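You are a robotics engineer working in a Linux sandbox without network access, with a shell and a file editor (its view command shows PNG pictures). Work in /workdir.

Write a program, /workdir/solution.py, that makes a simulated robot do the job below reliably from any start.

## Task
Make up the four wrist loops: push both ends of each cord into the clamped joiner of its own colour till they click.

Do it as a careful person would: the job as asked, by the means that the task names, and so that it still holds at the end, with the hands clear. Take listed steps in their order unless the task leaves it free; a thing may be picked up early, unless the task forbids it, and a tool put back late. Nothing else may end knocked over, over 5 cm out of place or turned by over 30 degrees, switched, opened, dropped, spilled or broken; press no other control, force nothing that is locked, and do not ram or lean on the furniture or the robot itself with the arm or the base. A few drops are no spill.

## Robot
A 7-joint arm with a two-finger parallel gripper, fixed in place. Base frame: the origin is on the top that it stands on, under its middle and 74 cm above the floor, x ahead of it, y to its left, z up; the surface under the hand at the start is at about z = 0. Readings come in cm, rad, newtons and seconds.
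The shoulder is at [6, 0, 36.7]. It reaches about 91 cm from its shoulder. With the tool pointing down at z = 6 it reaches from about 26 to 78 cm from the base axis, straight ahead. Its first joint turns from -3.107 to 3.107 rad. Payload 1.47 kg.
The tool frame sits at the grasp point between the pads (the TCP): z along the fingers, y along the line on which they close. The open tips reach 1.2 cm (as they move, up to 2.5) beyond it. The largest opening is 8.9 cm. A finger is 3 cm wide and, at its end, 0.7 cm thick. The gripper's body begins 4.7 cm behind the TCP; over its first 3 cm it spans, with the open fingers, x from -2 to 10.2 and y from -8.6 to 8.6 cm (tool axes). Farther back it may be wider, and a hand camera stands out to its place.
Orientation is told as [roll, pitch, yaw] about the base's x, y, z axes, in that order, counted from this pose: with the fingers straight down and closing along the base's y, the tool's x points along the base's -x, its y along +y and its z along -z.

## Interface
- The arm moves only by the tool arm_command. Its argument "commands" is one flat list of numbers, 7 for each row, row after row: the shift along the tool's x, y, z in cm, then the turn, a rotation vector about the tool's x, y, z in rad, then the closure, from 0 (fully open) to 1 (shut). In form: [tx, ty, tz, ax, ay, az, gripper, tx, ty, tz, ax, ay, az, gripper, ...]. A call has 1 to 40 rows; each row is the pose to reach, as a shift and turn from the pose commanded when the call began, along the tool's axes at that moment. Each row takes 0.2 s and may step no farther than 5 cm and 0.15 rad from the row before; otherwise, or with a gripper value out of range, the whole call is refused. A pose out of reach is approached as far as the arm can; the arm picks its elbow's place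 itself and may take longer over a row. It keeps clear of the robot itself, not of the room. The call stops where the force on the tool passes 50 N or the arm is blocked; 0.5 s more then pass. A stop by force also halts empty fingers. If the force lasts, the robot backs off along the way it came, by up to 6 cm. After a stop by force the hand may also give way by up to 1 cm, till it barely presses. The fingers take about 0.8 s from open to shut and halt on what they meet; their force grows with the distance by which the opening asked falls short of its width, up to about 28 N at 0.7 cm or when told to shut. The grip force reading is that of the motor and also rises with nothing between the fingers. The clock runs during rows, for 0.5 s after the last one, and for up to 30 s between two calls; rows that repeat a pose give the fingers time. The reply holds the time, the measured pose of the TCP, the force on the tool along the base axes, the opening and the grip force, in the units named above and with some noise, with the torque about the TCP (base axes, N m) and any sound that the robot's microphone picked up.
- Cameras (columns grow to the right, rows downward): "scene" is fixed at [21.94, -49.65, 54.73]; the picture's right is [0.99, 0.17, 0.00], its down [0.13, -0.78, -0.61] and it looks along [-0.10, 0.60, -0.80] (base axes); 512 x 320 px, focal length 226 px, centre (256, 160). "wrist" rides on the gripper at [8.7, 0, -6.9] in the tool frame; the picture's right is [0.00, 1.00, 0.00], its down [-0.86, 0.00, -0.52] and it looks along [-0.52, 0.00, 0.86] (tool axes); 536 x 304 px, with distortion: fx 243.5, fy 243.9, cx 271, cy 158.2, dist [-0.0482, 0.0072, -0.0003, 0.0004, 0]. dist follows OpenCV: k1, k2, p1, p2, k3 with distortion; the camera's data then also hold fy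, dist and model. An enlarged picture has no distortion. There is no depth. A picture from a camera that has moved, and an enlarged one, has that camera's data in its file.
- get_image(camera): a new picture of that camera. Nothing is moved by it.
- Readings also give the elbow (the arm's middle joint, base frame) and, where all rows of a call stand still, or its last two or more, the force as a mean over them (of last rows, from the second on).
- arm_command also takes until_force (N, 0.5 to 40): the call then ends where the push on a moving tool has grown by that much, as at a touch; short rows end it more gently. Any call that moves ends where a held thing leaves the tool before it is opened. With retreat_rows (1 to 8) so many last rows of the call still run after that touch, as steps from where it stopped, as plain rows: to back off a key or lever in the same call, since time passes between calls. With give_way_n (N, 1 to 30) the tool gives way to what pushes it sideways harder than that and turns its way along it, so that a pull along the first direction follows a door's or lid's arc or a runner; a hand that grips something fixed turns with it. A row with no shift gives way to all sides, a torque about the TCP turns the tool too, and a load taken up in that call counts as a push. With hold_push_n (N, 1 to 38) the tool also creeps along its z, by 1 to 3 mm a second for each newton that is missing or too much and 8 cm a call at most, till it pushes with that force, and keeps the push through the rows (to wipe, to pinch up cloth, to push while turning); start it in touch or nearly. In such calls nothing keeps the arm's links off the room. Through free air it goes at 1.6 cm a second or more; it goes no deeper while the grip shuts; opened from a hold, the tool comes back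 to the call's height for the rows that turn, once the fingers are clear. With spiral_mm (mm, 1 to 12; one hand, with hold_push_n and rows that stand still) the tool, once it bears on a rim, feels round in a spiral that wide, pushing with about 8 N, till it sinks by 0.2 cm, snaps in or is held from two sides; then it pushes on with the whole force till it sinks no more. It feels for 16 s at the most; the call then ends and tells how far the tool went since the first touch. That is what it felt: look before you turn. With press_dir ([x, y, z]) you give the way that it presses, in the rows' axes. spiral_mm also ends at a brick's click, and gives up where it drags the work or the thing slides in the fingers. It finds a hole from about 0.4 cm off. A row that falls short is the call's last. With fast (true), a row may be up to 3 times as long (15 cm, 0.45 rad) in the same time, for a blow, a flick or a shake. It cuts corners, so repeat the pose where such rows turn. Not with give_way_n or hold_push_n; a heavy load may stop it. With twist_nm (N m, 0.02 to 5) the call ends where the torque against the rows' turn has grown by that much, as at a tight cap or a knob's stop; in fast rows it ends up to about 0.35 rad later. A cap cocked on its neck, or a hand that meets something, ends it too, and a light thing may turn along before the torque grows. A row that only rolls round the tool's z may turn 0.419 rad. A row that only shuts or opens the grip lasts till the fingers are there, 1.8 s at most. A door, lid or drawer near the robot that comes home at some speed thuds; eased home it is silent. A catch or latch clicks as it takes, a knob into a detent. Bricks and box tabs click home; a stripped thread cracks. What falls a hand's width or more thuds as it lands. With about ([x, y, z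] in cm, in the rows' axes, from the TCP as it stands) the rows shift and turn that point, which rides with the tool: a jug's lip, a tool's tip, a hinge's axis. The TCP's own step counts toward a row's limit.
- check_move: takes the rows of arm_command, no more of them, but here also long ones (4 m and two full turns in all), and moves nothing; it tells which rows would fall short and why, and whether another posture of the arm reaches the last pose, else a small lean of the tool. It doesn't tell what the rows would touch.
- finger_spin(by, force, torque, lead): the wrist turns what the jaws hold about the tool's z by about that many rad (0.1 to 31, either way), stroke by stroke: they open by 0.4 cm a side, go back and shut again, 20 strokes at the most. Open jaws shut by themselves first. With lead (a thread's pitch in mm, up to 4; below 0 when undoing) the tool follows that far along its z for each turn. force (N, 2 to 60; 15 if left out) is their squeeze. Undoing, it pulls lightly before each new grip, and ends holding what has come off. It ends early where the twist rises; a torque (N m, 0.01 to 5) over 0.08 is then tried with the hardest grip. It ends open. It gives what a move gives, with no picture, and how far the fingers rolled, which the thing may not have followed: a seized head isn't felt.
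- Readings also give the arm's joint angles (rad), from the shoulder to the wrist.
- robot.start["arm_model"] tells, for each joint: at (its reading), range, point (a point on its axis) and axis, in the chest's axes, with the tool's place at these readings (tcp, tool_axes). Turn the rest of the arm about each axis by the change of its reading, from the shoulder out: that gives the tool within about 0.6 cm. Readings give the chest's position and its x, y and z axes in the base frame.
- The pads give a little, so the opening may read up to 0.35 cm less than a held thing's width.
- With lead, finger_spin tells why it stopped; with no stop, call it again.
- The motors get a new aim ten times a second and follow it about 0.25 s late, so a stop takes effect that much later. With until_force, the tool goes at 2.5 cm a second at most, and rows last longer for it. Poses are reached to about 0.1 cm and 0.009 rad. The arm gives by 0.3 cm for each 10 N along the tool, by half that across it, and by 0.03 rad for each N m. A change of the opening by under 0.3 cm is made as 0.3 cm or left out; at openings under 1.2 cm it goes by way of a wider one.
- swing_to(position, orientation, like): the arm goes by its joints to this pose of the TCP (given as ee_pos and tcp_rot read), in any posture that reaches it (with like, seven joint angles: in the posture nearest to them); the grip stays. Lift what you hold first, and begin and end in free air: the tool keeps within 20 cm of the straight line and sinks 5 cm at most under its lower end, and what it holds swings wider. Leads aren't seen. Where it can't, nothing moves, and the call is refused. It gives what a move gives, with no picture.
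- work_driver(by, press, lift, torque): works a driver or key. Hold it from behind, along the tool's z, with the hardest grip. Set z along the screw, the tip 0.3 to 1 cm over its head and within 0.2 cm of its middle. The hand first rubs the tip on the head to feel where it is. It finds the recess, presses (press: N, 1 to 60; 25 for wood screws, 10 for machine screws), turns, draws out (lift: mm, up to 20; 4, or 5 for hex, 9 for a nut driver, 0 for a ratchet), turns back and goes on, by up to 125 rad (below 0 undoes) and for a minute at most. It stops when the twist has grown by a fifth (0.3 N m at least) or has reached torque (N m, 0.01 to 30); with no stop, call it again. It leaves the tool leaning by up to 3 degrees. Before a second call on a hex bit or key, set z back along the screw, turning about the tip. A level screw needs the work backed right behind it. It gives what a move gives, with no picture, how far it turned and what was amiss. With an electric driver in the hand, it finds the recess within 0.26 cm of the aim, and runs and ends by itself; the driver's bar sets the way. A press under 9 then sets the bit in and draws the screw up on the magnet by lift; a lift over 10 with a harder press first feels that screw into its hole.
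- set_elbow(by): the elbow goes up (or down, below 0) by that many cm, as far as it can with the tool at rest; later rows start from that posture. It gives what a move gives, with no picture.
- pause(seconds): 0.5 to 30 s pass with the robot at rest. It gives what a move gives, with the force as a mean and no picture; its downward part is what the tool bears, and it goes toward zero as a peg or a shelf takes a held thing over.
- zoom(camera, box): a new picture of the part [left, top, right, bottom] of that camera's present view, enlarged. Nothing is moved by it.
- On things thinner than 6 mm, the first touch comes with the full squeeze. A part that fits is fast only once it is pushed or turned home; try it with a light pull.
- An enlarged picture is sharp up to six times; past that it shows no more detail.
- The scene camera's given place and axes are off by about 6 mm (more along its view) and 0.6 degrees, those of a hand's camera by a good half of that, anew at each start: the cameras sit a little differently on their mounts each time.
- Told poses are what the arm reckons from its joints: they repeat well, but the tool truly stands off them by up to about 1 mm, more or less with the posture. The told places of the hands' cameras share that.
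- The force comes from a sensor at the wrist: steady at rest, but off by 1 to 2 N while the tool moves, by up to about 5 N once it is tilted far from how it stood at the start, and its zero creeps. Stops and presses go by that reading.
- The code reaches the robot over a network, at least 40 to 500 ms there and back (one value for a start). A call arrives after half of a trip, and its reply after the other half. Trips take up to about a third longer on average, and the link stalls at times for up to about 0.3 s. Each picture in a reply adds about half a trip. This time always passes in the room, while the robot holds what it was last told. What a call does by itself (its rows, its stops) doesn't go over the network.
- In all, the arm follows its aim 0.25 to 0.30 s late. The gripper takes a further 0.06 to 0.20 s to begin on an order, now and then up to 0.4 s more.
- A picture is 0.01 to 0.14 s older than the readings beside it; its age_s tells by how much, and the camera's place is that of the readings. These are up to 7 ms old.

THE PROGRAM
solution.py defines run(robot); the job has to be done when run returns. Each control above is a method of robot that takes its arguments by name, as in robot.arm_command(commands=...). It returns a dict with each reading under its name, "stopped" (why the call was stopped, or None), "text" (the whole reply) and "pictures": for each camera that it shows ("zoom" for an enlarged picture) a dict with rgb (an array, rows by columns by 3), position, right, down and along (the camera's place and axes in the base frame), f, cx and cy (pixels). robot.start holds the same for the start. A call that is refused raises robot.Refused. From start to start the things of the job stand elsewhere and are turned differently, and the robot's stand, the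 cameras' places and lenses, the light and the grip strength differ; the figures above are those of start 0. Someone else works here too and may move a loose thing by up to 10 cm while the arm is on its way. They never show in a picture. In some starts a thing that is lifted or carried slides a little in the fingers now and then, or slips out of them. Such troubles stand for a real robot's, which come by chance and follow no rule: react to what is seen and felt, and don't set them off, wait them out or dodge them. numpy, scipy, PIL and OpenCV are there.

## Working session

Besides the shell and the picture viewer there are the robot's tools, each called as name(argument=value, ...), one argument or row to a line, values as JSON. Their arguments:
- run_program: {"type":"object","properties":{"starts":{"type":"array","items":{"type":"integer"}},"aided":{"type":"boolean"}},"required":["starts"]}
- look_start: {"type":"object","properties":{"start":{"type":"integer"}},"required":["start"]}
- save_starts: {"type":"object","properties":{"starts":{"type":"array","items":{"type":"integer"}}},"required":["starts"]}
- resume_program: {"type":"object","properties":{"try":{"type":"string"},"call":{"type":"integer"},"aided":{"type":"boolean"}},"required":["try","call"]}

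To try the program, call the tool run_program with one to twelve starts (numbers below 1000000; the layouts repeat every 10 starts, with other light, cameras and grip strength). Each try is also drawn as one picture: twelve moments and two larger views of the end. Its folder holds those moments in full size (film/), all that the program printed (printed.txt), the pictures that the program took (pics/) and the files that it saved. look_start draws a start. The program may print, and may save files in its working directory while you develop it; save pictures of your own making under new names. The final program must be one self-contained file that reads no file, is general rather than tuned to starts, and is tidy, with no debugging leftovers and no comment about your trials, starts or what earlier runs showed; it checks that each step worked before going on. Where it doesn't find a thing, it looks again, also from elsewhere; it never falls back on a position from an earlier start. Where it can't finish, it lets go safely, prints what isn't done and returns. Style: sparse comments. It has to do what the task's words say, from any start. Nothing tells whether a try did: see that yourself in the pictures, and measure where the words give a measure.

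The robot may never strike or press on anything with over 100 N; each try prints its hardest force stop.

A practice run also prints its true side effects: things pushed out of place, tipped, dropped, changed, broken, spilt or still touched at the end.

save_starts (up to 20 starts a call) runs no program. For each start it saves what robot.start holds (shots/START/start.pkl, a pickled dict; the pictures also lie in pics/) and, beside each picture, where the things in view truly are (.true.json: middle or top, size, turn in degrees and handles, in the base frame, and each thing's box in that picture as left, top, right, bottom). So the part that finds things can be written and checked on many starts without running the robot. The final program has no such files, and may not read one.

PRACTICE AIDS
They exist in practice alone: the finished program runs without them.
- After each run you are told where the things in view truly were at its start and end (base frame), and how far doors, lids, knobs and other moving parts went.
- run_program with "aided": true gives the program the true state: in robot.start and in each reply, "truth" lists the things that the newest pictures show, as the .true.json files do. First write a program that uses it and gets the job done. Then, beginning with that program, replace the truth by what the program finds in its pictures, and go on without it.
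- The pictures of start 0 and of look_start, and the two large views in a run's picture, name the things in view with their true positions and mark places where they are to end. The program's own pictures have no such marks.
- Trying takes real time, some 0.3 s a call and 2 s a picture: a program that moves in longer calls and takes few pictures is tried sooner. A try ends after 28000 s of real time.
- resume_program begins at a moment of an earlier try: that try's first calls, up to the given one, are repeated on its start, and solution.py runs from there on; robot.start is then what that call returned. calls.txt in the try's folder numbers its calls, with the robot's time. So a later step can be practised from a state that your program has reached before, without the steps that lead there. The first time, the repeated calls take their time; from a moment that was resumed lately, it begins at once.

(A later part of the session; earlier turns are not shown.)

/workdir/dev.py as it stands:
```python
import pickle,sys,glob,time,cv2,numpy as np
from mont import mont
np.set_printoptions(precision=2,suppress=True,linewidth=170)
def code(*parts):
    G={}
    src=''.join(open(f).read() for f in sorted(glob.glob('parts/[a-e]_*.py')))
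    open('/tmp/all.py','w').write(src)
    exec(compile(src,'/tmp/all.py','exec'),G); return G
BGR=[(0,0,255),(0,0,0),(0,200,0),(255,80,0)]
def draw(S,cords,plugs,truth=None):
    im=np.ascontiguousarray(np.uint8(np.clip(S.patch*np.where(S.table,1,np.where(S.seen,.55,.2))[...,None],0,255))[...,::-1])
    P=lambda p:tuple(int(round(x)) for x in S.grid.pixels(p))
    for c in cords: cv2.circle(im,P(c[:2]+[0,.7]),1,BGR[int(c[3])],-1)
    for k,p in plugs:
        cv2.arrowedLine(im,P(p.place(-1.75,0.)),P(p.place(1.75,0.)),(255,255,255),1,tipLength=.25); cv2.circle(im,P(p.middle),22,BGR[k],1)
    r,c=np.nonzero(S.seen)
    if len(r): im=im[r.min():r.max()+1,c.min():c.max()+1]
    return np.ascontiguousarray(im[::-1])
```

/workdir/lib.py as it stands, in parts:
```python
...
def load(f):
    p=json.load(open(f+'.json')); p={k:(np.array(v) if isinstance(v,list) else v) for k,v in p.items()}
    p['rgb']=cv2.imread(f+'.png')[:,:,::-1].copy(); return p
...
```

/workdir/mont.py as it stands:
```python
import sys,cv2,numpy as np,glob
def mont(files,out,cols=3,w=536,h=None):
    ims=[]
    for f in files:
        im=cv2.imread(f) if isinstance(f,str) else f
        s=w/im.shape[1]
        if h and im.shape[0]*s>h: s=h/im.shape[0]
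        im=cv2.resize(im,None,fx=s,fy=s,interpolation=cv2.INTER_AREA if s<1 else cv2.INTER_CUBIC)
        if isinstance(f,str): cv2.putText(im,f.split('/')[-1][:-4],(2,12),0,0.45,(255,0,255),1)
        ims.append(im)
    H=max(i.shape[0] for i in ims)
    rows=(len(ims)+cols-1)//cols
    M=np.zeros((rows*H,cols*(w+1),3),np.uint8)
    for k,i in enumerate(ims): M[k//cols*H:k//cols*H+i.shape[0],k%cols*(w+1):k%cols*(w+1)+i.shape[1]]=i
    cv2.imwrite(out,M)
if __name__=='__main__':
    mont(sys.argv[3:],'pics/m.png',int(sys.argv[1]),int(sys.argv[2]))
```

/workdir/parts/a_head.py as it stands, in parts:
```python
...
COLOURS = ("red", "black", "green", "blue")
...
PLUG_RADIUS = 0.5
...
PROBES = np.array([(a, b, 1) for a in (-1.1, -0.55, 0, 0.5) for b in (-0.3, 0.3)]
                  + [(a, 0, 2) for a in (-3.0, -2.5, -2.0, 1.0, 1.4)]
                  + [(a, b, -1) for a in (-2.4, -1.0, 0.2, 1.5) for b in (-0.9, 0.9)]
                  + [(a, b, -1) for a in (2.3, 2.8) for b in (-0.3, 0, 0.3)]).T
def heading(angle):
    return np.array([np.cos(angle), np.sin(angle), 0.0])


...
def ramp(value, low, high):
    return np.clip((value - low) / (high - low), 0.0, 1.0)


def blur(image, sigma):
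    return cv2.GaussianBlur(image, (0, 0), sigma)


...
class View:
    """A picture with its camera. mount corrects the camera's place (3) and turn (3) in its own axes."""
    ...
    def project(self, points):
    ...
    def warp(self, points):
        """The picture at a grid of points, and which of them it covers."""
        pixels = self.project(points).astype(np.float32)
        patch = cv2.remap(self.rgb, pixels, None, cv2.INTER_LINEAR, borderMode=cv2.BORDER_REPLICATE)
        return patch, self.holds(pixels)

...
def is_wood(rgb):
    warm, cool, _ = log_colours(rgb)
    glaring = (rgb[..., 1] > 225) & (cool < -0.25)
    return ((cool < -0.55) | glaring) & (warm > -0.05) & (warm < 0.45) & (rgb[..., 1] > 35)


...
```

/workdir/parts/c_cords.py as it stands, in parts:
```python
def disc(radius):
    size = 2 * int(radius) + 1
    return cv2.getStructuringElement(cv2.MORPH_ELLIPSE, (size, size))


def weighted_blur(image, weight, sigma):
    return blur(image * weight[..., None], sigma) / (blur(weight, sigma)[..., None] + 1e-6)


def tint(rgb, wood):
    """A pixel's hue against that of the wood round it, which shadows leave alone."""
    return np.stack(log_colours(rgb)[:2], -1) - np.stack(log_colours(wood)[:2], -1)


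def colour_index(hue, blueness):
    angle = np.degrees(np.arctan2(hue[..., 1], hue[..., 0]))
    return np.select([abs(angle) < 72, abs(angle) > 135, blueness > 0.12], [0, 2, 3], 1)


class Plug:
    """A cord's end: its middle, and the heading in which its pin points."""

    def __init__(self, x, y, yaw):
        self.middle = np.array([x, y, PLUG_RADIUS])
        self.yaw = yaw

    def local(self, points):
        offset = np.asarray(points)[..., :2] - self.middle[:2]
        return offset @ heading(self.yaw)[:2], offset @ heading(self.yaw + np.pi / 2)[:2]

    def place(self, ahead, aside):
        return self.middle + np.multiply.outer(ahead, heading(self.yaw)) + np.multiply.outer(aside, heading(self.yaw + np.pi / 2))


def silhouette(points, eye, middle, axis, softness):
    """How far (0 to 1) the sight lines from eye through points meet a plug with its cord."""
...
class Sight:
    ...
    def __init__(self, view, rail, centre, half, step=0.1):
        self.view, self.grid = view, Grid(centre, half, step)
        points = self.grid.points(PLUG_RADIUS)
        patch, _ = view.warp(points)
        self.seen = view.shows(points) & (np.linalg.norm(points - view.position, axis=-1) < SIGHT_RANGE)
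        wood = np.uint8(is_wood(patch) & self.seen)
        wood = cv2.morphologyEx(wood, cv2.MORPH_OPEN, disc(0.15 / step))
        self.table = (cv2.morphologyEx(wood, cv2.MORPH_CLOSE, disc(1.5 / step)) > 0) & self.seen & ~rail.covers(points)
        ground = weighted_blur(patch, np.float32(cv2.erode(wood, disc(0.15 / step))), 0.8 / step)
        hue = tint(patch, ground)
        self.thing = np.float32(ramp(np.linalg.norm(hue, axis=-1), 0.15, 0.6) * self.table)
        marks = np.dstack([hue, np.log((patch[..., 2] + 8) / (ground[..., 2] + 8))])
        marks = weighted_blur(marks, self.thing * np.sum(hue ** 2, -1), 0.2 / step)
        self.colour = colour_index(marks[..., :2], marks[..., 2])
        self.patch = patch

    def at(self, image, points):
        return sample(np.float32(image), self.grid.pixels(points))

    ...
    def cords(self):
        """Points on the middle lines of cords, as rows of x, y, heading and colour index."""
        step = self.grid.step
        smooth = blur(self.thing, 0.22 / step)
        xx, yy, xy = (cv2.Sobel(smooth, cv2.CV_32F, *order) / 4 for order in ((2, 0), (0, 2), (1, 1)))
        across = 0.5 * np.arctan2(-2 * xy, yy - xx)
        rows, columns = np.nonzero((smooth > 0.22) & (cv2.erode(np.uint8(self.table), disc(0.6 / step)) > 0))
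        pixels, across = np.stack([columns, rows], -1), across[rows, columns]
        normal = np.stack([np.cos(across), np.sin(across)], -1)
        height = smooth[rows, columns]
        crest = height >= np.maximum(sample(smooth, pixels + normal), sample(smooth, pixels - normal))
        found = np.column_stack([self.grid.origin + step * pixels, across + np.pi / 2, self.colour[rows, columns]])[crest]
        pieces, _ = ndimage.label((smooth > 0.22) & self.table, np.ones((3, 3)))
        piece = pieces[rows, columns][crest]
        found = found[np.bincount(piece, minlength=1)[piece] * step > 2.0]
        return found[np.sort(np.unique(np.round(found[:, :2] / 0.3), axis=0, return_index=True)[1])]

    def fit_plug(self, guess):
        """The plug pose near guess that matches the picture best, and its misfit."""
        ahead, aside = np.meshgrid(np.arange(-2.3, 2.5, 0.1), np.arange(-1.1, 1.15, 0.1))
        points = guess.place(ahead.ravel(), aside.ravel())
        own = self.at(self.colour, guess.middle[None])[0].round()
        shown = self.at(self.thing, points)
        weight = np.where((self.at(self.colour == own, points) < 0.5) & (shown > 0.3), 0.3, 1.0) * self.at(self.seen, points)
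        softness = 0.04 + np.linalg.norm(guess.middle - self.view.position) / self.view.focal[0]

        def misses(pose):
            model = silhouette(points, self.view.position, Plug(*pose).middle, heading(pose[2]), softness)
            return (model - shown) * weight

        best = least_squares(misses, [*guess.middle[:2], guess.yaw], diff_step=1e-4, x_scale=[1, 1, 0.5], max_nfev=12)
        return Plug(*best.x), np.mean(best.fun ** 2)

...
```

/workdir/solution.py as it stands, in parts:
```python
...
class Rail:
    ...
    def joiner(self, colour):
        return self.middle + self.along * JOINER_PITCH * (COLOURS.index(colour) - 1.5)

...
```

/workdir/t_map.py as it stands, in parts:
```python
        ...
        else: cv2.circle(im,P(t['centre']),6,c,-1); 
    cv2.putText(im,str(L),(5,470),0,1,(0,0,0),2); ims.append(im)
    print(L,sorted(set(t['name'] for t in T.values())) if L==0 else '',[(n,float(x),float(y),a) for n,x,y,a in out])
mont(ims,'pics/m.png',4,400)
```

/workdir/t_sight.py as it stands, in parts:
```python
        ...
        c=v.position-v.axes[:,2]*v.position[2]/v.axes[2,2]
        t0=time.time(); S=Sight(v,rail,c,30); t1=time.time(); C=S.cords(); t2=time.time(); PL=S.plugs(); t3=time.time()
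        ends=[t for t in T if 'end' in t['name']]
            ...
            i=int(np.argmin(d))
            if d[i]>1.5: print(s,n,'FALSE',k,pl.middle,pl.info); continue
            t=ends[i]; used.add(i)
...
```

View /workdir/pics/m.png

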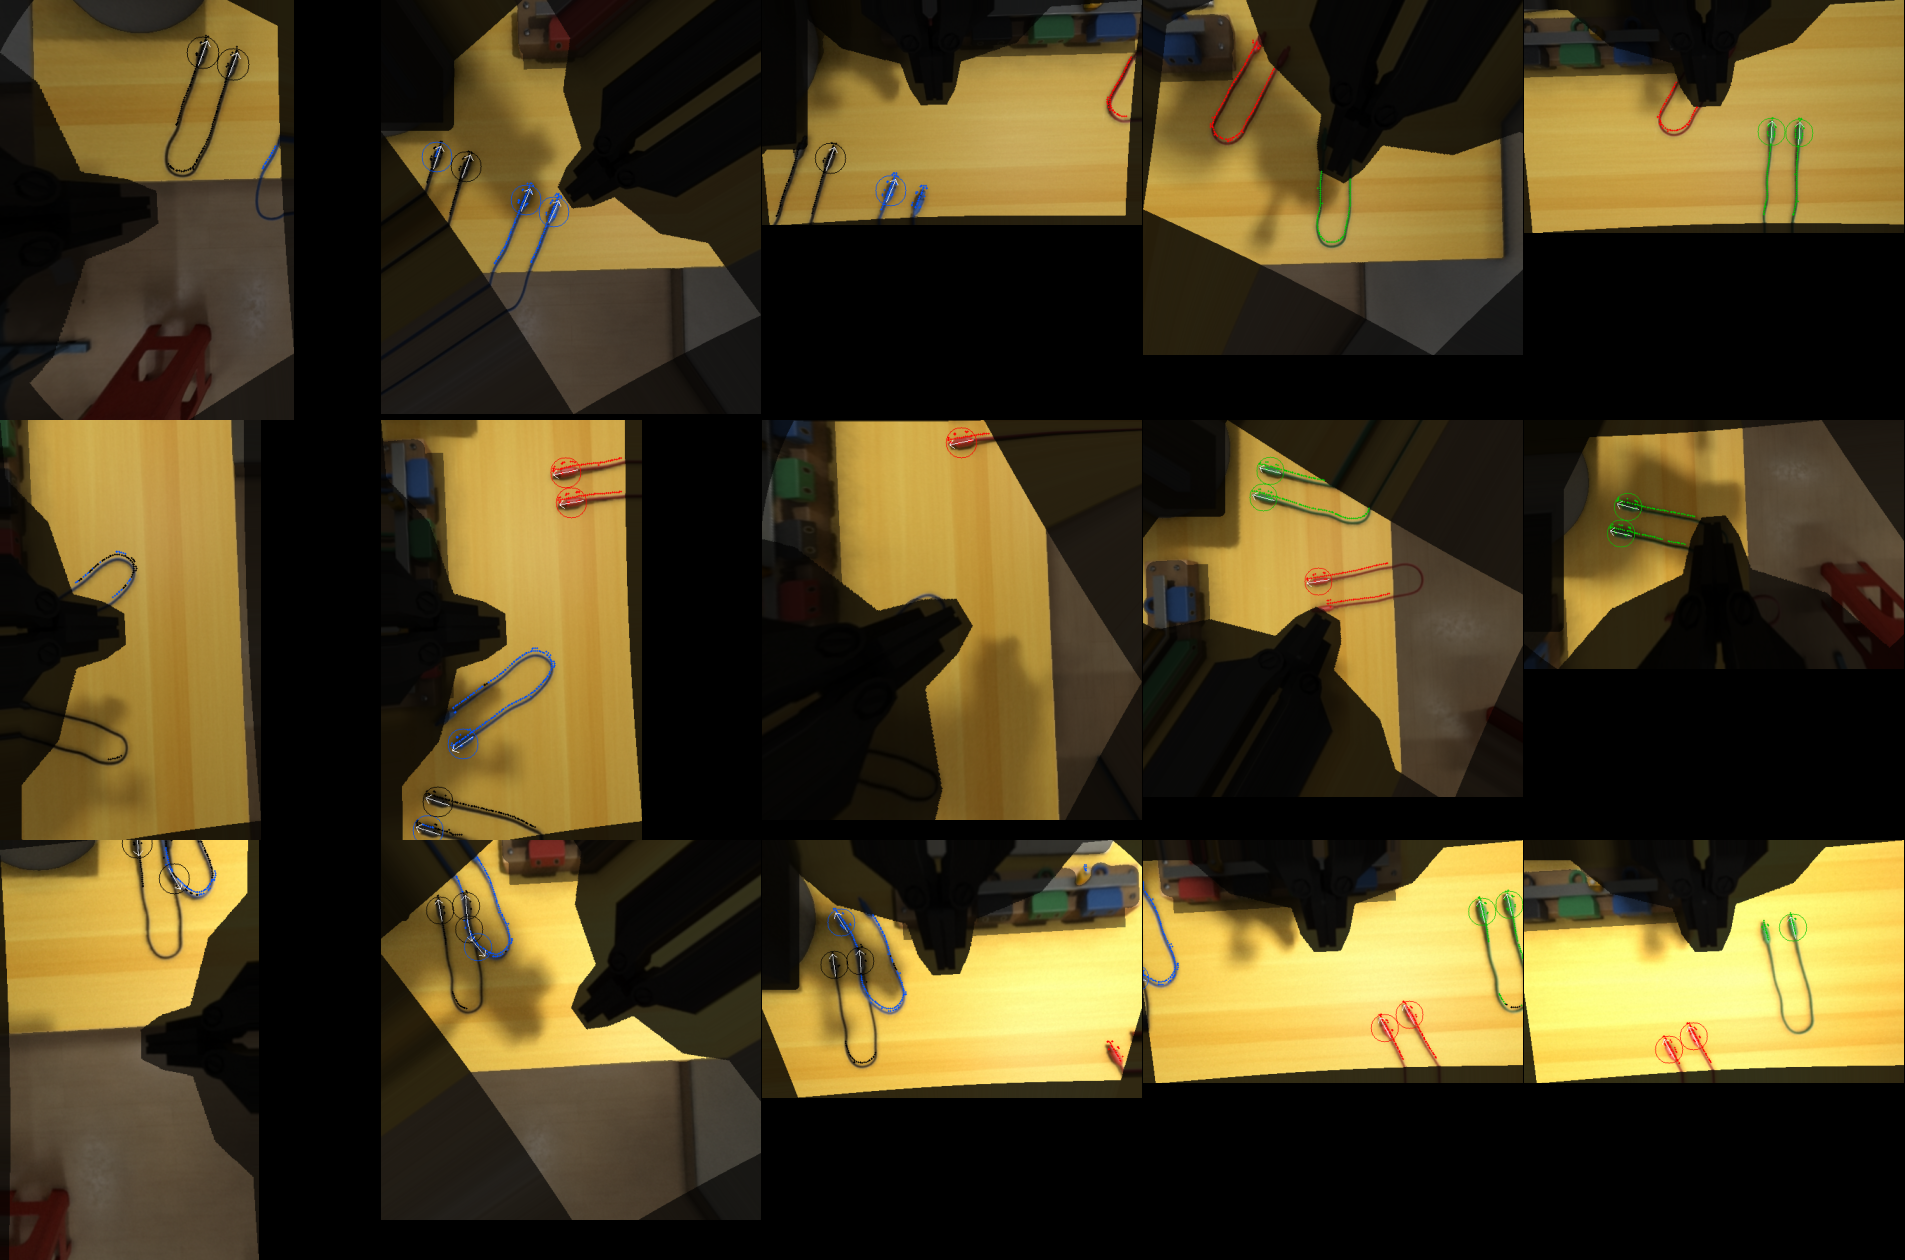

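```bash
cd /workdir && python3 - <<'E'
s=open('parts/c_cords.py').read()
a=s.index('def tint'); b=s.index('class Plug')
s=s[:a]+'''def colour_index(shade):
    """Which colour a pixel has, from its shade: its channels as shares of the wood's round it."""
    red, green, blue = np.moveaxis(shade, -1, 0)
    lean = (red - green) / np.maximum(blue - (red + green) / 2, 0.05)
    return np.select([lean > 0.3, lean < -0.42, blue > np.minimum(3.4 * red, 1.5 - 0.5 * red)], [0, 2, 3], 1)


def coverage(shade):
    """How much of each pixel a cord takes up: it is darker than the wood, and unlike a shadow in hue."""
    red, green, blue = np.moveaxis(shade, -1, 0)
    darkest = np.minimum(red, green)
    hue = (np.maximum(blue, red) - darkest) / (darkest + 0.45)
    return np.minimum(ramp(darkest, 0.92, 0.42), ramp(hue, 0.08, 0.5))


'''+s[b:]
a=s.index('        hue = tint('); b=s.index('        self.patch = patch')
s=s[:a]+'''        self.shade = (patch + 4) / (ground + 4)
        self.thing = np.float32(coverage(self.shade) * self.table)
        self.colour = self.colours(0.15)
'''+s[b:]
s=s.replace('''    def at(self, image''','''    def colours(self, reach):
        return colour_index(weighted_blur(self.shade, self.thing ** 3, reach / self.grid.step))

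    def at(self, image''')
s=s.replace("self.colour[rows, columns]])[crest]","self.colours(0.5)[rows, columns]])[crest]")
a=s.index('    def fit_plug')
s=s[:a]+'''    def fit_plug(self, guess, own):
        """The plug pose near guess that matches the own-coloured pixels best, and its misfit."""
        ahead, aside = np.meshgrid(np.arange(-2.3, 2.5, 0.1), np.arange(-1.1, 1.15, 0.1))
        points = guess.place(ahead.ravel(), aside.ravel())
        shown, foreign = self.at(own, points), self.at(self.thing - own, points)
        softness = 0.04 + np.linalg.norm(guess.middle - self.view.position) / self.view.focal[0]

        def misses(pose):
            model = silhouette(points, self.view.position, Plug(*pose).middle, heading(pose[2]), softness)
            return model - np.clip(model, shown, shown + 0.75 * foreign)

        best = least_squares(misses, [*guess.middle[:2], guess.yaw], diff_step=1e-4, x_scale=[1, 1, 0.5], max_nfev=12)
        return Plug(*best.x), np.mean(best.fun ** 2)

    def plugs(self, colour):
        """The plugs of a colour that show whole, the clearest first."""
        own = self.thing * (self.colour == COLOURS.index(colour))
        bulk = blur(own, 0.4 / self.grid.step)
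        rows, columns = np.nonzero((bulk > 0.5) & (bulk == cv2.dilate(bulk, disc(0.6 / self.grid.step))))
        yaws, shifts = (a.ravel() for a in np.meshgrid(np.arange(0, 2 * np.pi, 0.13), np.arange(-0.4, 1.0, 0.2)))
        fits = []
        for row, column in sorted(zip(rows, columns), key=lambda spot: -bulk[spot])[:8]:
            blob = self.grid.place(row, column, PLUG_RADIUS)
            trials = [Plug(*(blob + shift * heading(yaw))[:2], yaw) for yaw, shift in zip(yaws, shifts)]
            score = self.at(own, np.array([trial.place(*PROBES[:2]) for trial in trials])) @ PROBES[2]
            plug, misfit = self.fit_plug(trials[np.argmax(score)], own)
            plug.info = (score.max(), misfit)
            if misfit < 0.06 and self.at(self.table, plug.place(*PROBES[:2])).mean() > 0.85:
                fits.append((misfit, plug))
        found = []
        for _, plug in sorted(fits, key=lambda fit: fit[0]):
            if all(np.linalg.norm(plug.middle - other.middle) > 0.8 for other in found):
                found.append(plug)
        return found[:2]
'''
open('parts/c_cords.py','w').write(s)
s=open('t_sight.py').read()
s=s.replace("PL=S.plugs();","PL=[(k,p) for k,c in enumerate(COLOURS) for p in S.plugs(c)];").replace("pl.middle,pl.info)","pl.middle,np.array(pl.info)*[1,100])")
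open('t_sight.py','w').write(s)
E
python3 t_sight.py 28 14 5 16 21 27; python3 t_sight.py  5 16 27 >/dev/null
```

```text
28 24 black  [ 0.11 -0.04] 0 [14.74  3.77]
28 24 black  [ 0.02 -0.1 ] 0 [13.28  4.36]
28 27 black  [0.19 0.01] 0 [14.62  2.44]
28 27 black  [ 0.23 -0.01] 0 [15.28  3.59]
28 27 blue  [-0.03  0.01] -1 [18.    1.96]
28 27 blue  [ 0.15 -0.08] 0 [17.84  2.08]
28 30 black  [0.07 0.01] 0 [14.14  3.67]
28 30 blue  [ 0.03 -0.01] -1 [17.99  1.78]
28 30 MISSED blue cord end [25.7, -21.9, 0.5]
28 36 green  [-0.02 -0.01] -1 [15.65  0.83]
28 36 green  [ 0.06 -0.01] -1 [16.38  1.02]
14 28 red  [0.09 0.03] 1 [12.94  2.31]
14 28 red  [0.28 0.  ] 1 [12.39  2.87]
14 28 blue  [0.01 0.03] 0 [17.97  0.99]
14 28 MISSED black cord end [6.8, -68.2, 0.5]
14 31 red  [ 0.05 -0.01] 0 [15.04  1.16]
14 34 red  [0.06 0.11] 0 [12.1   1.74]
14 34 green  [0.03 0.13] 0 [17.47  1.19]
14 34 green  [0.03 0.09] 0 [17.66  1.39]
14 37 green  [-0.    0.03] 1 [17.26  0.79]
14 37 green  [-0.06  0.06] 0 [15.38  1.32]
5 25 black  [-0.03  0.07] -178 [13.5   3.05]
5 25 black  [0.02 0.09] -177 [13.57  3.39]
5 28 black  [ 0.26 -0.06] 0 [13.9   2.59]
5 28 black  [ 0.31 -0.06] 0 [12.79  2.94]
5 28 blue  [0.14 0.06] -1 [17.95  2.26]
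5 31 black  [ 0.26 -0.06] -2 [9.74 5.29]
5 31 blue  [-0.08  0.06] 1 [17.64  1.23]
5 31 blue  [ 0.03 -0.04] 0 [17.74  1.63]
5 31 MISSED black cord end [22.2, -8.4, 0.5]
5 34 green  [-0.06  0.09] 0 [15.25  1.31]
5 34 green  [0.07 0.01] 0 [15.6   1.84]
5 34 blue  [ 0.03 -0.02] 1 [17.69  0.83]
5 34 blue  [0.02 0.05] 0 [17.81  1.16]
5 34 MISSED black cord end [22.2, -8.4, 0.5]
5 37 green  [0.12 0.02] 0 [14.01  1.03]
5 37 green  [0.06 0.09] 0 [12.44  1.18]
16 24 black  [0.23 0.01] 0 [13.73  1.91]
16 24 black  [ 0.2  -0.02] 0 [12.87  2.09]
16 27 black  [ 0.25 -0.06] 1 [16.3   2.43]
16 27 blue  [0.11 0.03] 0 [17.99  1.55]
16 27 blue  [ 0.15 -0.03] 0 [17.95  1.96]
16 30 blue  [-0.03 -0.07] -1 [17.96  1.19]
16 30 blue  [-0.02 -0.04] 0 [18.    1.65]
16 34 green  [0.04 0.06] 0 [17.6   0.85]
16 34 green  [0.13 0.08] -1 [17.1   2.22]
16 34 blue  [0.02 0.04] 1 [17.98  0.7 ]
16 37 green  [-0.07  0.07] -1 [15.83  0.4 ]
16 37 green  [-0.07  0.03] 1 [15.78  0.55]
21 24 black  [0.28 0.15] -1 [13.9   1.55]
21 24 black  [0.27 0.17] -1 [12.86  2.56]
21 27 black  [0.23 0.17] 0 [14.31  1.54]
21 27 black  [0.25 0.17] 0 [16.14  1.72]
21 27 blue  [0.06 0.06] 0 [17.34  0.97]
21 30 red  [-0.17 -0.06] 0 [14.78  1.99]
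21 30 red  [ 0.02 -0.02] 0 [13.85  2.41]
21 30 black  [0.24 0.08] 0 [14.21  2.81]
21 30 black  [0.26 0.08] 0 [15.62  2.82]
21 30 blue  [-0.11  0.06] 0 [17.63  1.48]
21 33 red  [-0.17  0.05] 0 [14.18  0.71]
21 33 red  [-0.29  0.04] 0 [12.77  1.42]
21 33 green  [-0.11  0.04] 0 [17.26  0.63]
21 33 green  [-0.03  0.01] 0 [16.99  1.39]
21 36 red  [-0.1   0.07] -1 [13.55  1.89]
21 36 red  [-0.27  0.05] 0 [12.97  1.99]
21 36 green  [-0.09  0.04] 0 [16.84  0.46]
21 36 green  [-0.22  0.03] 0 [16.64  0.69]
27 25 black  [-0.15 -0.13] 176 [14.27  2.66]
27 25 blue WRONGCOL [-1.05  0.41] 178 [11.55  1.54]
27 28 black  [ 0.27 -0.16] -2 [17.2   2.06]
27 28 black  [ 0.32 -0.  ] 0 [14.36  3.53]
27 28 FALSE 3 [ 19.57 -12.56   0.5 ] [11.75  3.95]
27 31 red  [-0.02  0.01] 1 [12.91  2.1 ]
27 31 black  [0.44 0.04] 0 [12.67  2.6 ]
27 31 black  [ 0.14 -0.09] -6 [16.54  3.22]
27 31 blue  [ 0.08 -0.06] 1 [15.57  1.57]
27 34 red  [0.01 0.03] 1 [11.62  2.14]
27 34 red  [0.01 0.07] 1 [12.   2.4]
27 34 green  [0.14 0.17] -1 [13.54  4.02]
27 34 green  [0.11 0.2 ] -1 [14.08  4.27]
27 34 FALSE 3 [ 19.68 -14.1    0.5 ] [14.13  3.91]
27 34 FALSE 3 [19.19 -0.33  0.5 ] [10.46  5.17]
27 37 red  [0.03 0.11] 0 [13.14  2.58]
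27 37 red  [0.22 0.17] 0 [13.05  3.57]
27 37 green  [0.09 0.1 ] -1 [12.72  3.3 ]
27 37 green  [0.18 0.1 ] -1 [11.09  4.07]
0.16463232040405273 0.021280765533447266 0.21551108360290527
```

View /workdir/pics/m.png

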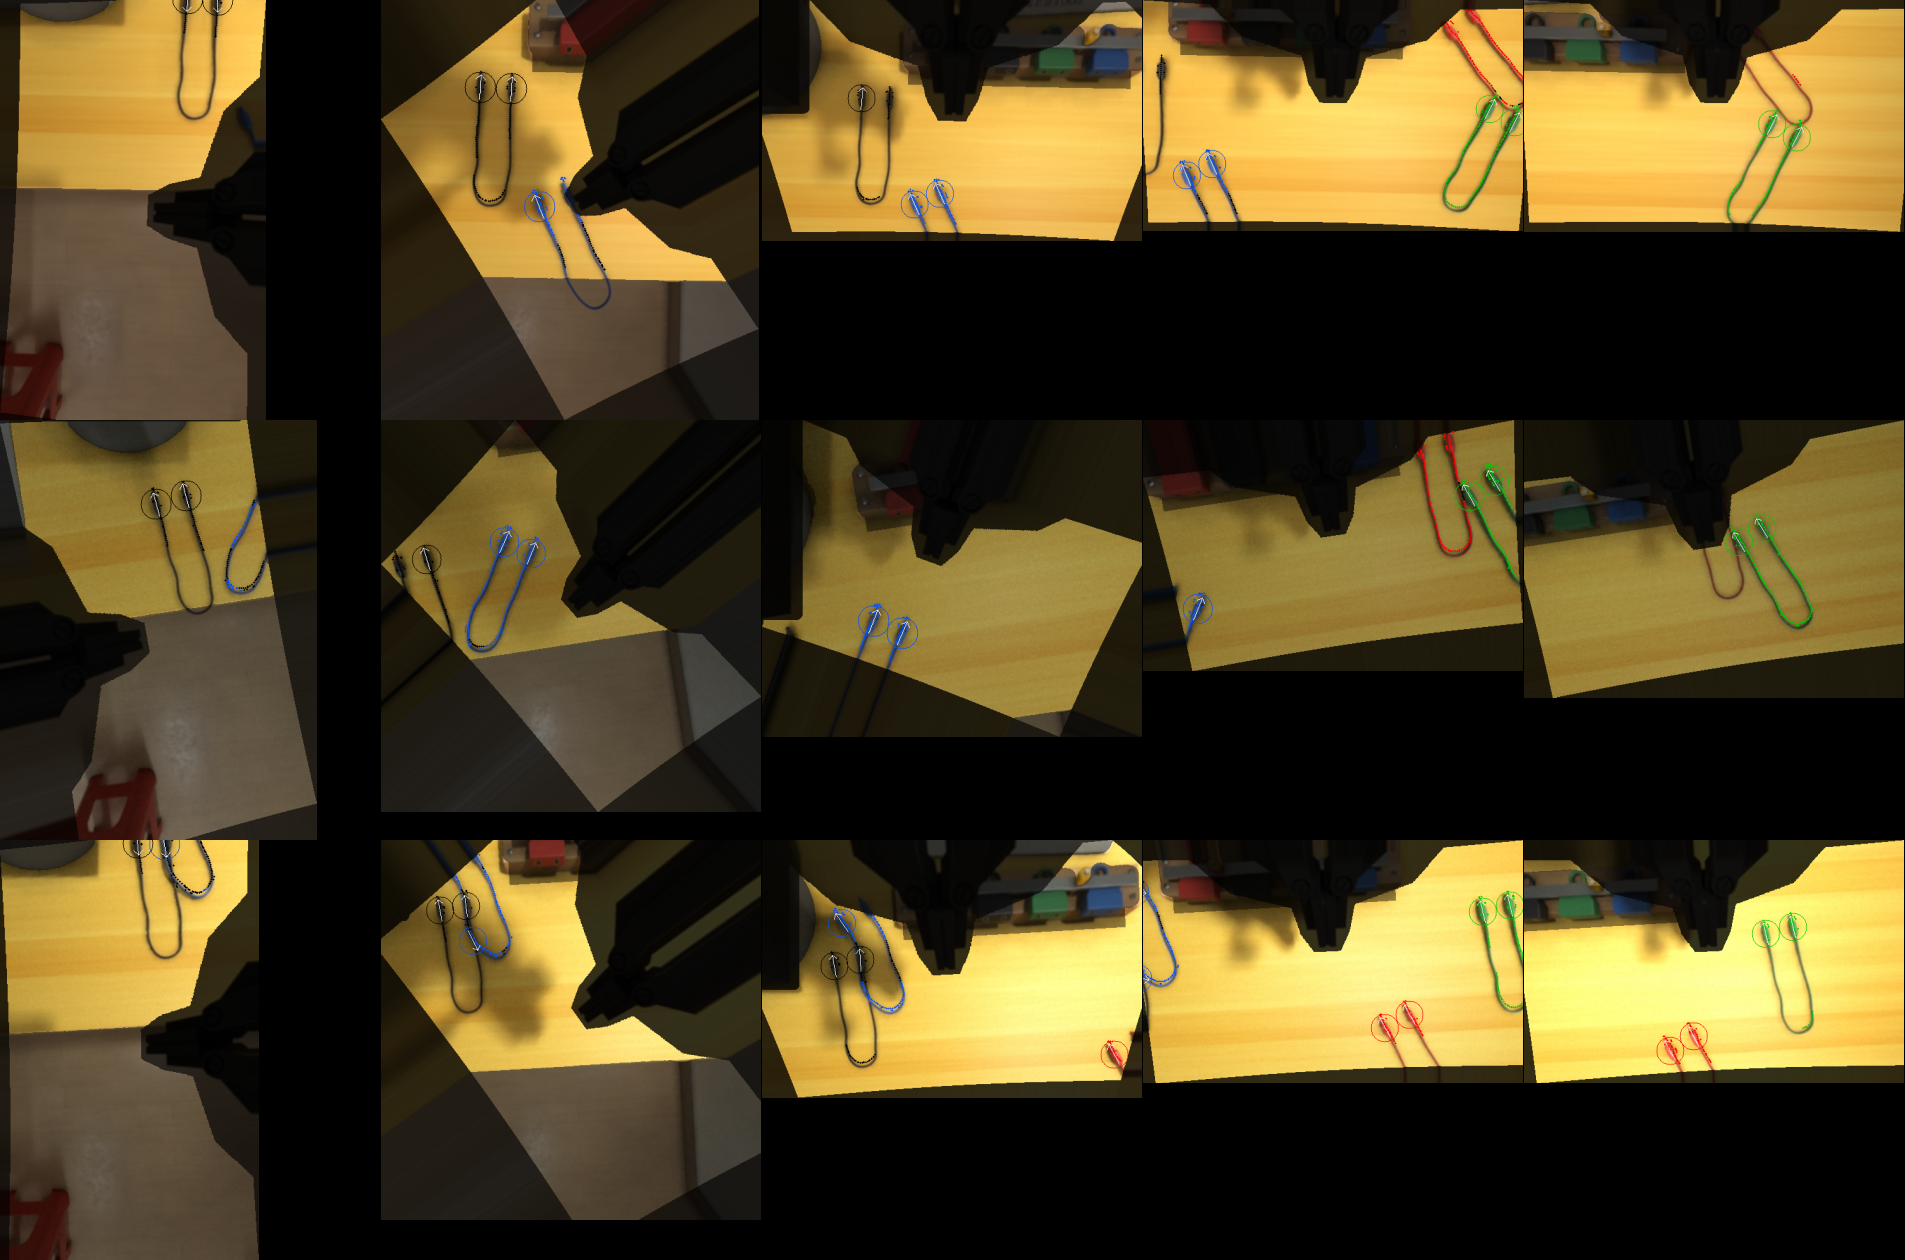

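```bash
cd /workdir && cat > t_prof.py <<'E'
from dev import *
globals().update(code())
ims=[]
for s in (5,16,27,28,21,14):
    D=pickle.load(open(f'runs/014_start{s}/dbg.pkl','rb'))
    done=set()
    for n,who,p,T in D['pics'][-5:]:
        v=View(p,D['state']['mount'])
        for t in T:
            if 'end' in t['name'] and t['name'] not in done:
                a=np.radians(t['yaw']+90); c=np.array(t['centre'])-heading(a)*6; c[2]=.17
                g=c+heading(a)*np.arange(-1,1,.05)[None,:,None]+heading(a+np.pi/2)*np.arange(-1.2,1.21,.1)[:,None,None]
                patch,seen=v.warp(g); px=v.project(c)
                if seen.all() and not(px[1]>170 and abs(px[0]-270)<70) and abs(px[0]-270)<130:
                    done.add(t['name']); pr=patch[:,18:23].mean(1); gr=(pr[:2].mean(0)+pr[-2:].mean(0))/2
                    k=np.argmin(pr[:,:2].sum(1))
                    print(s,t['name'][:5],'d',round(np.linalg.norm(c-v.position)),'ground',gr.round(),'core',pr[k].round(),'int',((pr+4)/(gr+4)-1).sum(0)*.1)
                    x,y=px.astype(int); ims.append(np.ascontiguousarray(cv2.resize(p['rgb'][max(y-12,0):y+12,x-12:x+12,::-1],(192,192),interpolation=cv2.INTER_NEAREST)))
mont(ims,'pics/m.png',8,192)
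E
python3 t_prof.py
```

```text
5 blue  d 23 ground [225. 176.  78.] core [ 81.  84. 104.] int [-0.39 -0.34  0.09]
5 black d 29 ground [186. 143.  58.] core [62. 45. 23.] int [-0.44 -0.45 -0.31]
5 red c d 31 ground [248. 196.  86.] core [155.  77.  41.] int [-0.27 -0.37 -0.24]
5 green d 28 ground [251. 201. 100.] core [ 99. 109.  58.] int [-0.36 -0.3  -0.23]
16 black d 29 ground [149. 113.  40.] core [57. 46. 26.] int [-0.39 -0.37 -0.18]
16 blue  d 26 ground [127.  99.  37.] core [34. 46. 65.] int [-0.46 -0.35  0.28]
16 green d 27 ground [155. 136.  67.] core [59. 74. 40.] int [-0.36 -0.27 -0.17]
27 black d 30 ground [215. 176.  72.] core [70. 73. 80.] int [-0.52 -0.43  0.27]
27 blue  d 33 ground [78. 65. 35.] core [28. 27. 27.] int [-0.32 -0.3  -0.29]
27 red c d 33 ground [252. 225. 118.] core [171.  97.  59.] int [-0.16 -0.31 -0.27]
27 green d 29 ground [254. 250. 135.] core [123. 140.  76.] int [-0.21 -0.25 -0.24]
28 black d 29 ground [152. 119.  45.] core [39. 31. 19.] int [-0.43 -0.43 -0.23]
28 blue  d 24 ground [167. 137.  61.] core [47. 61. 92.] int [-0.39 -0.33  0.13]
28 green d 28 ground [114.  89.  35.] core [36. 50. 27.] int [-0.43 -0.32 -0.19]
21 black d 29 ground [192. 155.  63.] core [49. 42. 28.] int [-0.4  -0.39 -0.21]
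21 blue  d 30 ground [196. 165.  73.] core [ 60.  73. 101.] int [-0.38 -0.3   0.26]
21 red c d 24 ground [243. 202.  90.] core [159.  71.  57.] int [-0.24 -0.35 -0.19]
21 green d 30 ground [211. 171.  82.] core [ 78. 106.  68.] int [-0.35 -0.23 -0.09]
14 black d 32 ground [136. 107.  40.] core [30. 23.  9.] int [-0.48 -0.48 -0.34]
14 blue  d 30 ground [175. 140.  55.] core [56. 61. 76.] int [-0.36 -0.31  0.18]
14 red c d 27 ground [206. 166.  74.] core [129.  61.  36.] int [-0.24 -0.35 -0.21]
14 green d 30 ground [208. 171.  79.] core [59. 80. 44.] int [-0.45 -0.36 -0.26]
```

View /workdir/pics/m.png

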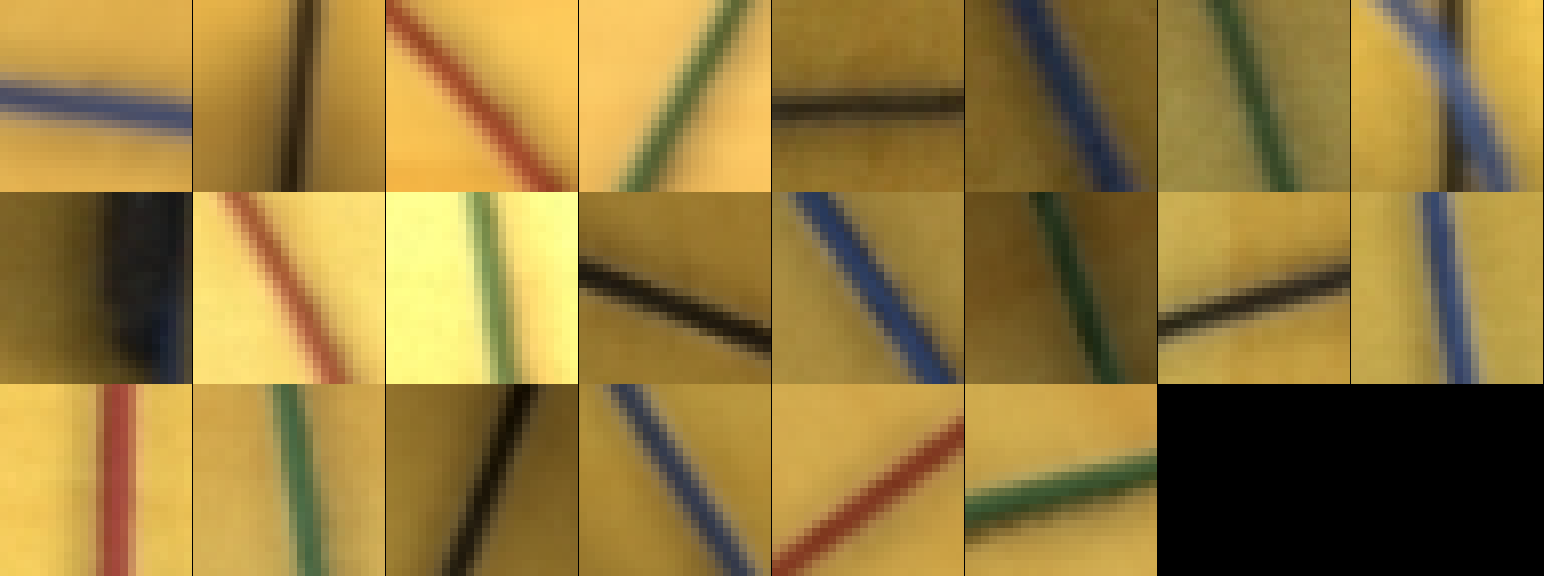

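```bash
cd /workdir && python3 - <<'E'
s=open('parts/c_cords.py').read()
a=s.index('def colour_index'); b=s.index('class Plug')
s=s[:a]+'''def colour_index(shade, bulk):
    """Which colour a pixel has, from its shade: its channels as shares of the wood's round it."""
    red, green, blue = np.moveaxis(np.log(shade + 1e-3), -1, 0)
    return np.select([green - red < -0.22,
                      green - red > 0.1 + 0.6 * np.maximum(blue - green, 0),
                      (blue > 0) & (blue - red > 0.6 + 0.9 * bulk)], [0, 2, 3], 1)


def coverage(shade):
    """How much of each pixel a cord takes up: it is darker than a shadow, or of another hue."""
    red, green, blue = np.moveaxis(shade, -1, 0)
    darkest = np.minimum(red, green)
    hue = (np.maximum(blue, red) - darkest) / (darkest + 0.45)
    return np.minimum(ramp(darkest, 0.9, 0.45), np.maximum(ramp(hue, 0.1, 0.5), ramp(darkest, 0.68, 0.4)))


def bare_wood(patch, step):
    green = blur(patch[..., 1], 0.05 / step)
    wood = is_wood(patch) & (green > 0.75 * cv2.morphologyEx(green, cv2.MORPH_CLOSE, disc(0.42 / step)))
    return np.uint8(wood)


'''+s[b:]
s=s.replace("wood = np.uint8(is_wood(patch) & self.seen)\n        wood = cv2.morphologyEx(wood, cv2.MORPH_OPEN, disc(0.15 / step))","wood = cv2.erode(bare_wood(patch, step) * self.seen, disc(0.15 / step))")
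s=s.replace("np.float32(cv2.erode(wood, disc(0.15 / step))), 0.8 / step)","np.float32(wood), 0.5 / step)")
s=s.replace("        return colour_index(weighted_blur(self.shade, self.thing ** 3, reach / self.grid.step))","""        bulk = cv2.dilate(blur(self.thing, 0.3 / self.grid.step), disc(0.4 / self.grid.step))
        return colour_index(weighted_blur(self.shade, self.thing ** 4, reach / self.grid.step), bulk)""")
s=s.replace("PROBES[:2])).mean() > 0.85","PROBES[:2])).mean() > 0.92")
s=s.replace("+ 1e-6)","+ 1e-9)")
open('parts/c_cords.py','w').write(s)
E
python3 t_sight.py 28 14 5 16 21 27 | awk '/black|FALSE|MISS|WRONG/'; python3 t_sight.py  5 16 27 >/dev/null
```

```text
28 24 black  [-0.02 -0.05] 0 [17.08  0.61]
28 24 black  [-0.02 -0.09] 0 [17.05  0.82]
28 27 black  [0.04 0.03] 0 [17.16  0.8 ]
28 27 black  [ 0.1 -0. ] 0 [17.83  1.42]
28 27 MISSED blue cord end [25.7, -21.9, 0.5]
28 30 black  [0.01 0.03] 0 [17.3   0.72]
28 30 MISSED blue cord end [25.7, -21.9, 0.5]
14 28 black  [0.08 0.01] 0 [18.    1.83]
14 28 black  [0.01 0.03] 1 [17.87  2.61]
5 25 black  [-0.33  0.18] -179 [15.53  3.72]
5 25 black  [-0.43  0.23] -178 [14.99  5.1 ]
5 28 black  [ 0.09 -0.05] 0 [16.93  0.79]
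5 28 black  [ 0.04 -0.05] 0 [17.66  0.79]
5 31 black  [ 0.09 -0.03] 0 [16.41  1.16]
5 31 black  [ 0.04 -0.03] 0 [16.38  1.37]
5 34 black  [ 0.12 -0.07] 0 [18.    2.15]
16 24 black  [-0.03  0.01] 0 [16.7   0.55]
16 24 black  [-0.02 -0.05] 0 [17.63  0.6 ]
16 27 black  [ 0.11 -0.01] 0 [17.8   0.61]
21 24 black  [0.1  0.11] 0 [16.84  0.43]
21 24 black  [0.08 0.11] 0 [16.21  0.49]
21 27 black  [0.09 0.2 ] -1 [17.34  0.65]
21 27 black  [0.12 0.21] 0 [18.   0.8]
21 30 black  [-0.01  0.12] 0 [17.96  0.89]
21 30 black  [-0.01  0.13] 0 [18.    1.15]
27 25 black  [-0.71  0.05] 177 [15.24  5.1 ]
27 28 black  [0.11 0.03] 0 [16.69  1.21]
27 28 MISSED black cord end [18.6, -6.8, 0.5]
27 31 black  [0.09 0.05] -1 [17.05  0.9 ]
27 31 MISSED black cord end [18.6, -6.8, 0.5]
27 37 MISSED red cord end [62.6, -19.8, 0.5]
```

View /workdir/pics/m.png

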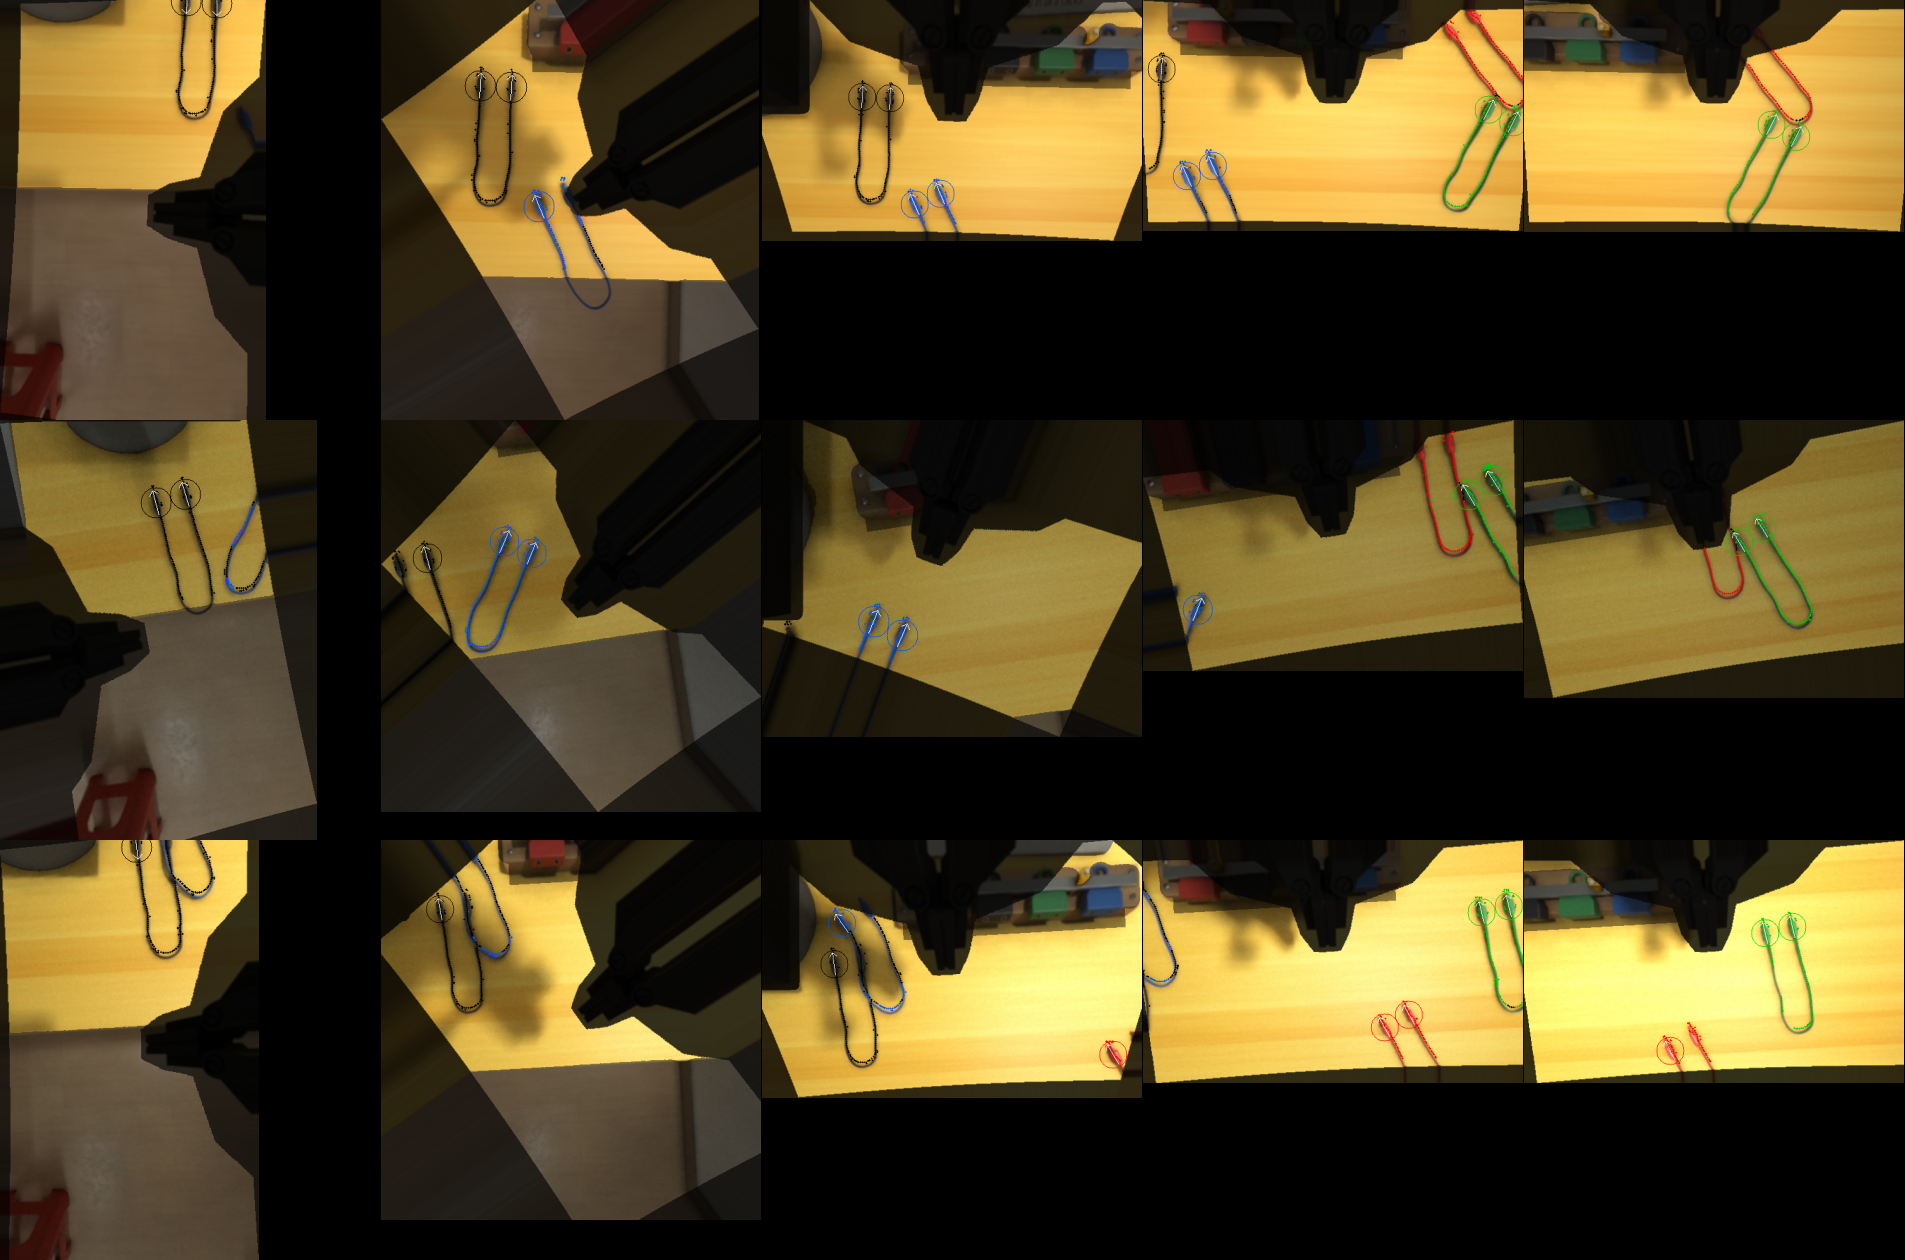

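```bash
cd /workdir && python3 - <<'E'
s=open('parts/c_cords.py').read()
s=s.replace("return np.minimum(ramp(darkest, 0.9, 0.45), np.maximum(ramp(hue, 0.1, 0.5), ramp(darkest, 0.68, 0.4)))","return np.maximum(np.minimum(ramp(darkest, 0.92, 0.55), ramp(hue, 0.1, 0.5)), ramp(darkest, 0.7, 0.4))")
s=s.replace("        wood = cv2.erode(bare","        self.seen &= np.linalg.norm(points[..., :2] - centre[:2], axis=-1) < half - step\n        wood = cv2.erode(bare")
open('parts/c_cords.py','w').write(s)
s=open('t_map.py').read()
s=s.replace("ims=[]\n","ims=[]\nfrom dev import code,pickle\nG=code()\n")
s=s.replace("    cv2.putText(im,str(L)","""    st=pickle.load(open(f'shots/{L}/start.pkl','rb'))
    rail,fit=max((G['find_rail'](G['View'](st['pictures'][c])) for c in('scene','wrist')),key=lambda r:r[1])
    for c in C:
        j=rail.joiner(c); cv2.circle(im,P(j),6,C[c],-1)
        cv2.polylines(im,[np.int32([P(j+rail.along*a-rail.inward*o) for a,o in((-2,0),(2,0),(3,16),(-3,16))])],True,(190,190,190),1)
    cv2.line(im,P(rail.middle-rail.inward*30-rail.along*50),P(rail.middle-rail.inward*30+rail.along*50),(0,200,255),1)
    cv2.putText(im,str(L)""").replace("    print(L,","    0 and print(L,")
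open('t_map.py','w').write(s)
E
python3 t_map.py; python3 t_sight.py 28 14 5 16 21 27 | awk '/FALSE|MISS|WRONG|17[0-9] /'; python3 t_map.py; ls runs/007_start0; sed -n '/def run/,$p' runs/007_start0/solution.py 2>/dev/null | head -70
```

```text
28 30 MISSED blue cord end [25.7, -21.9, 0.5]
21 27 MISSED blue cord end [20.2, -5.4, 0.5]
27 28 MISSED black cord end [18.6, -6.8, 0.5]
27 31 black WRONGCOL [0.85 0.19] -5 [11.77  2.9 ]
27 31 blue  [-0.84  0.1 ] -177 [11.31  0.37]
27 31 MISSED red cord end [58.7, -21.9, 0.5]
27 31 MISSED black cord end [18.6, -6.8, 0.5]
calls.txt
film
film.png
log.pkl
pics
printed.txt
solution.py
def run(robot):
    a=Arm(robot); a.g=1
    Y=np.radians(92.6); n=np.array([np.cos(Y),np.sin(Y),0])
    print(robot.start['ee_pos'])
    p0=a.p.copy()
    a.go(a.p-n*0.3); a.sync()
    a.go(g=0.82); a.pic([225,180,315,280])
    a.go(p0-n*2.5); a.pic([225,180,315,280])
    a.go(g=0.95); a.pic([225,180,315,280])
    for k in range(22):
        o=a.go(a.p+n*.15,hold=2)
        if k in(2,5,8,13,17): a.pic([225,180,315,280])
        if np.linalg.norm(o['contact_force'])>38: break
    a.pic([225,180,315,280])
    a.go(a.p-n*2,g=0.8)
    a.go(a.p+[0,0,4]);a.pic([200,160,340,280]); a.pic(cam='scene')
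```

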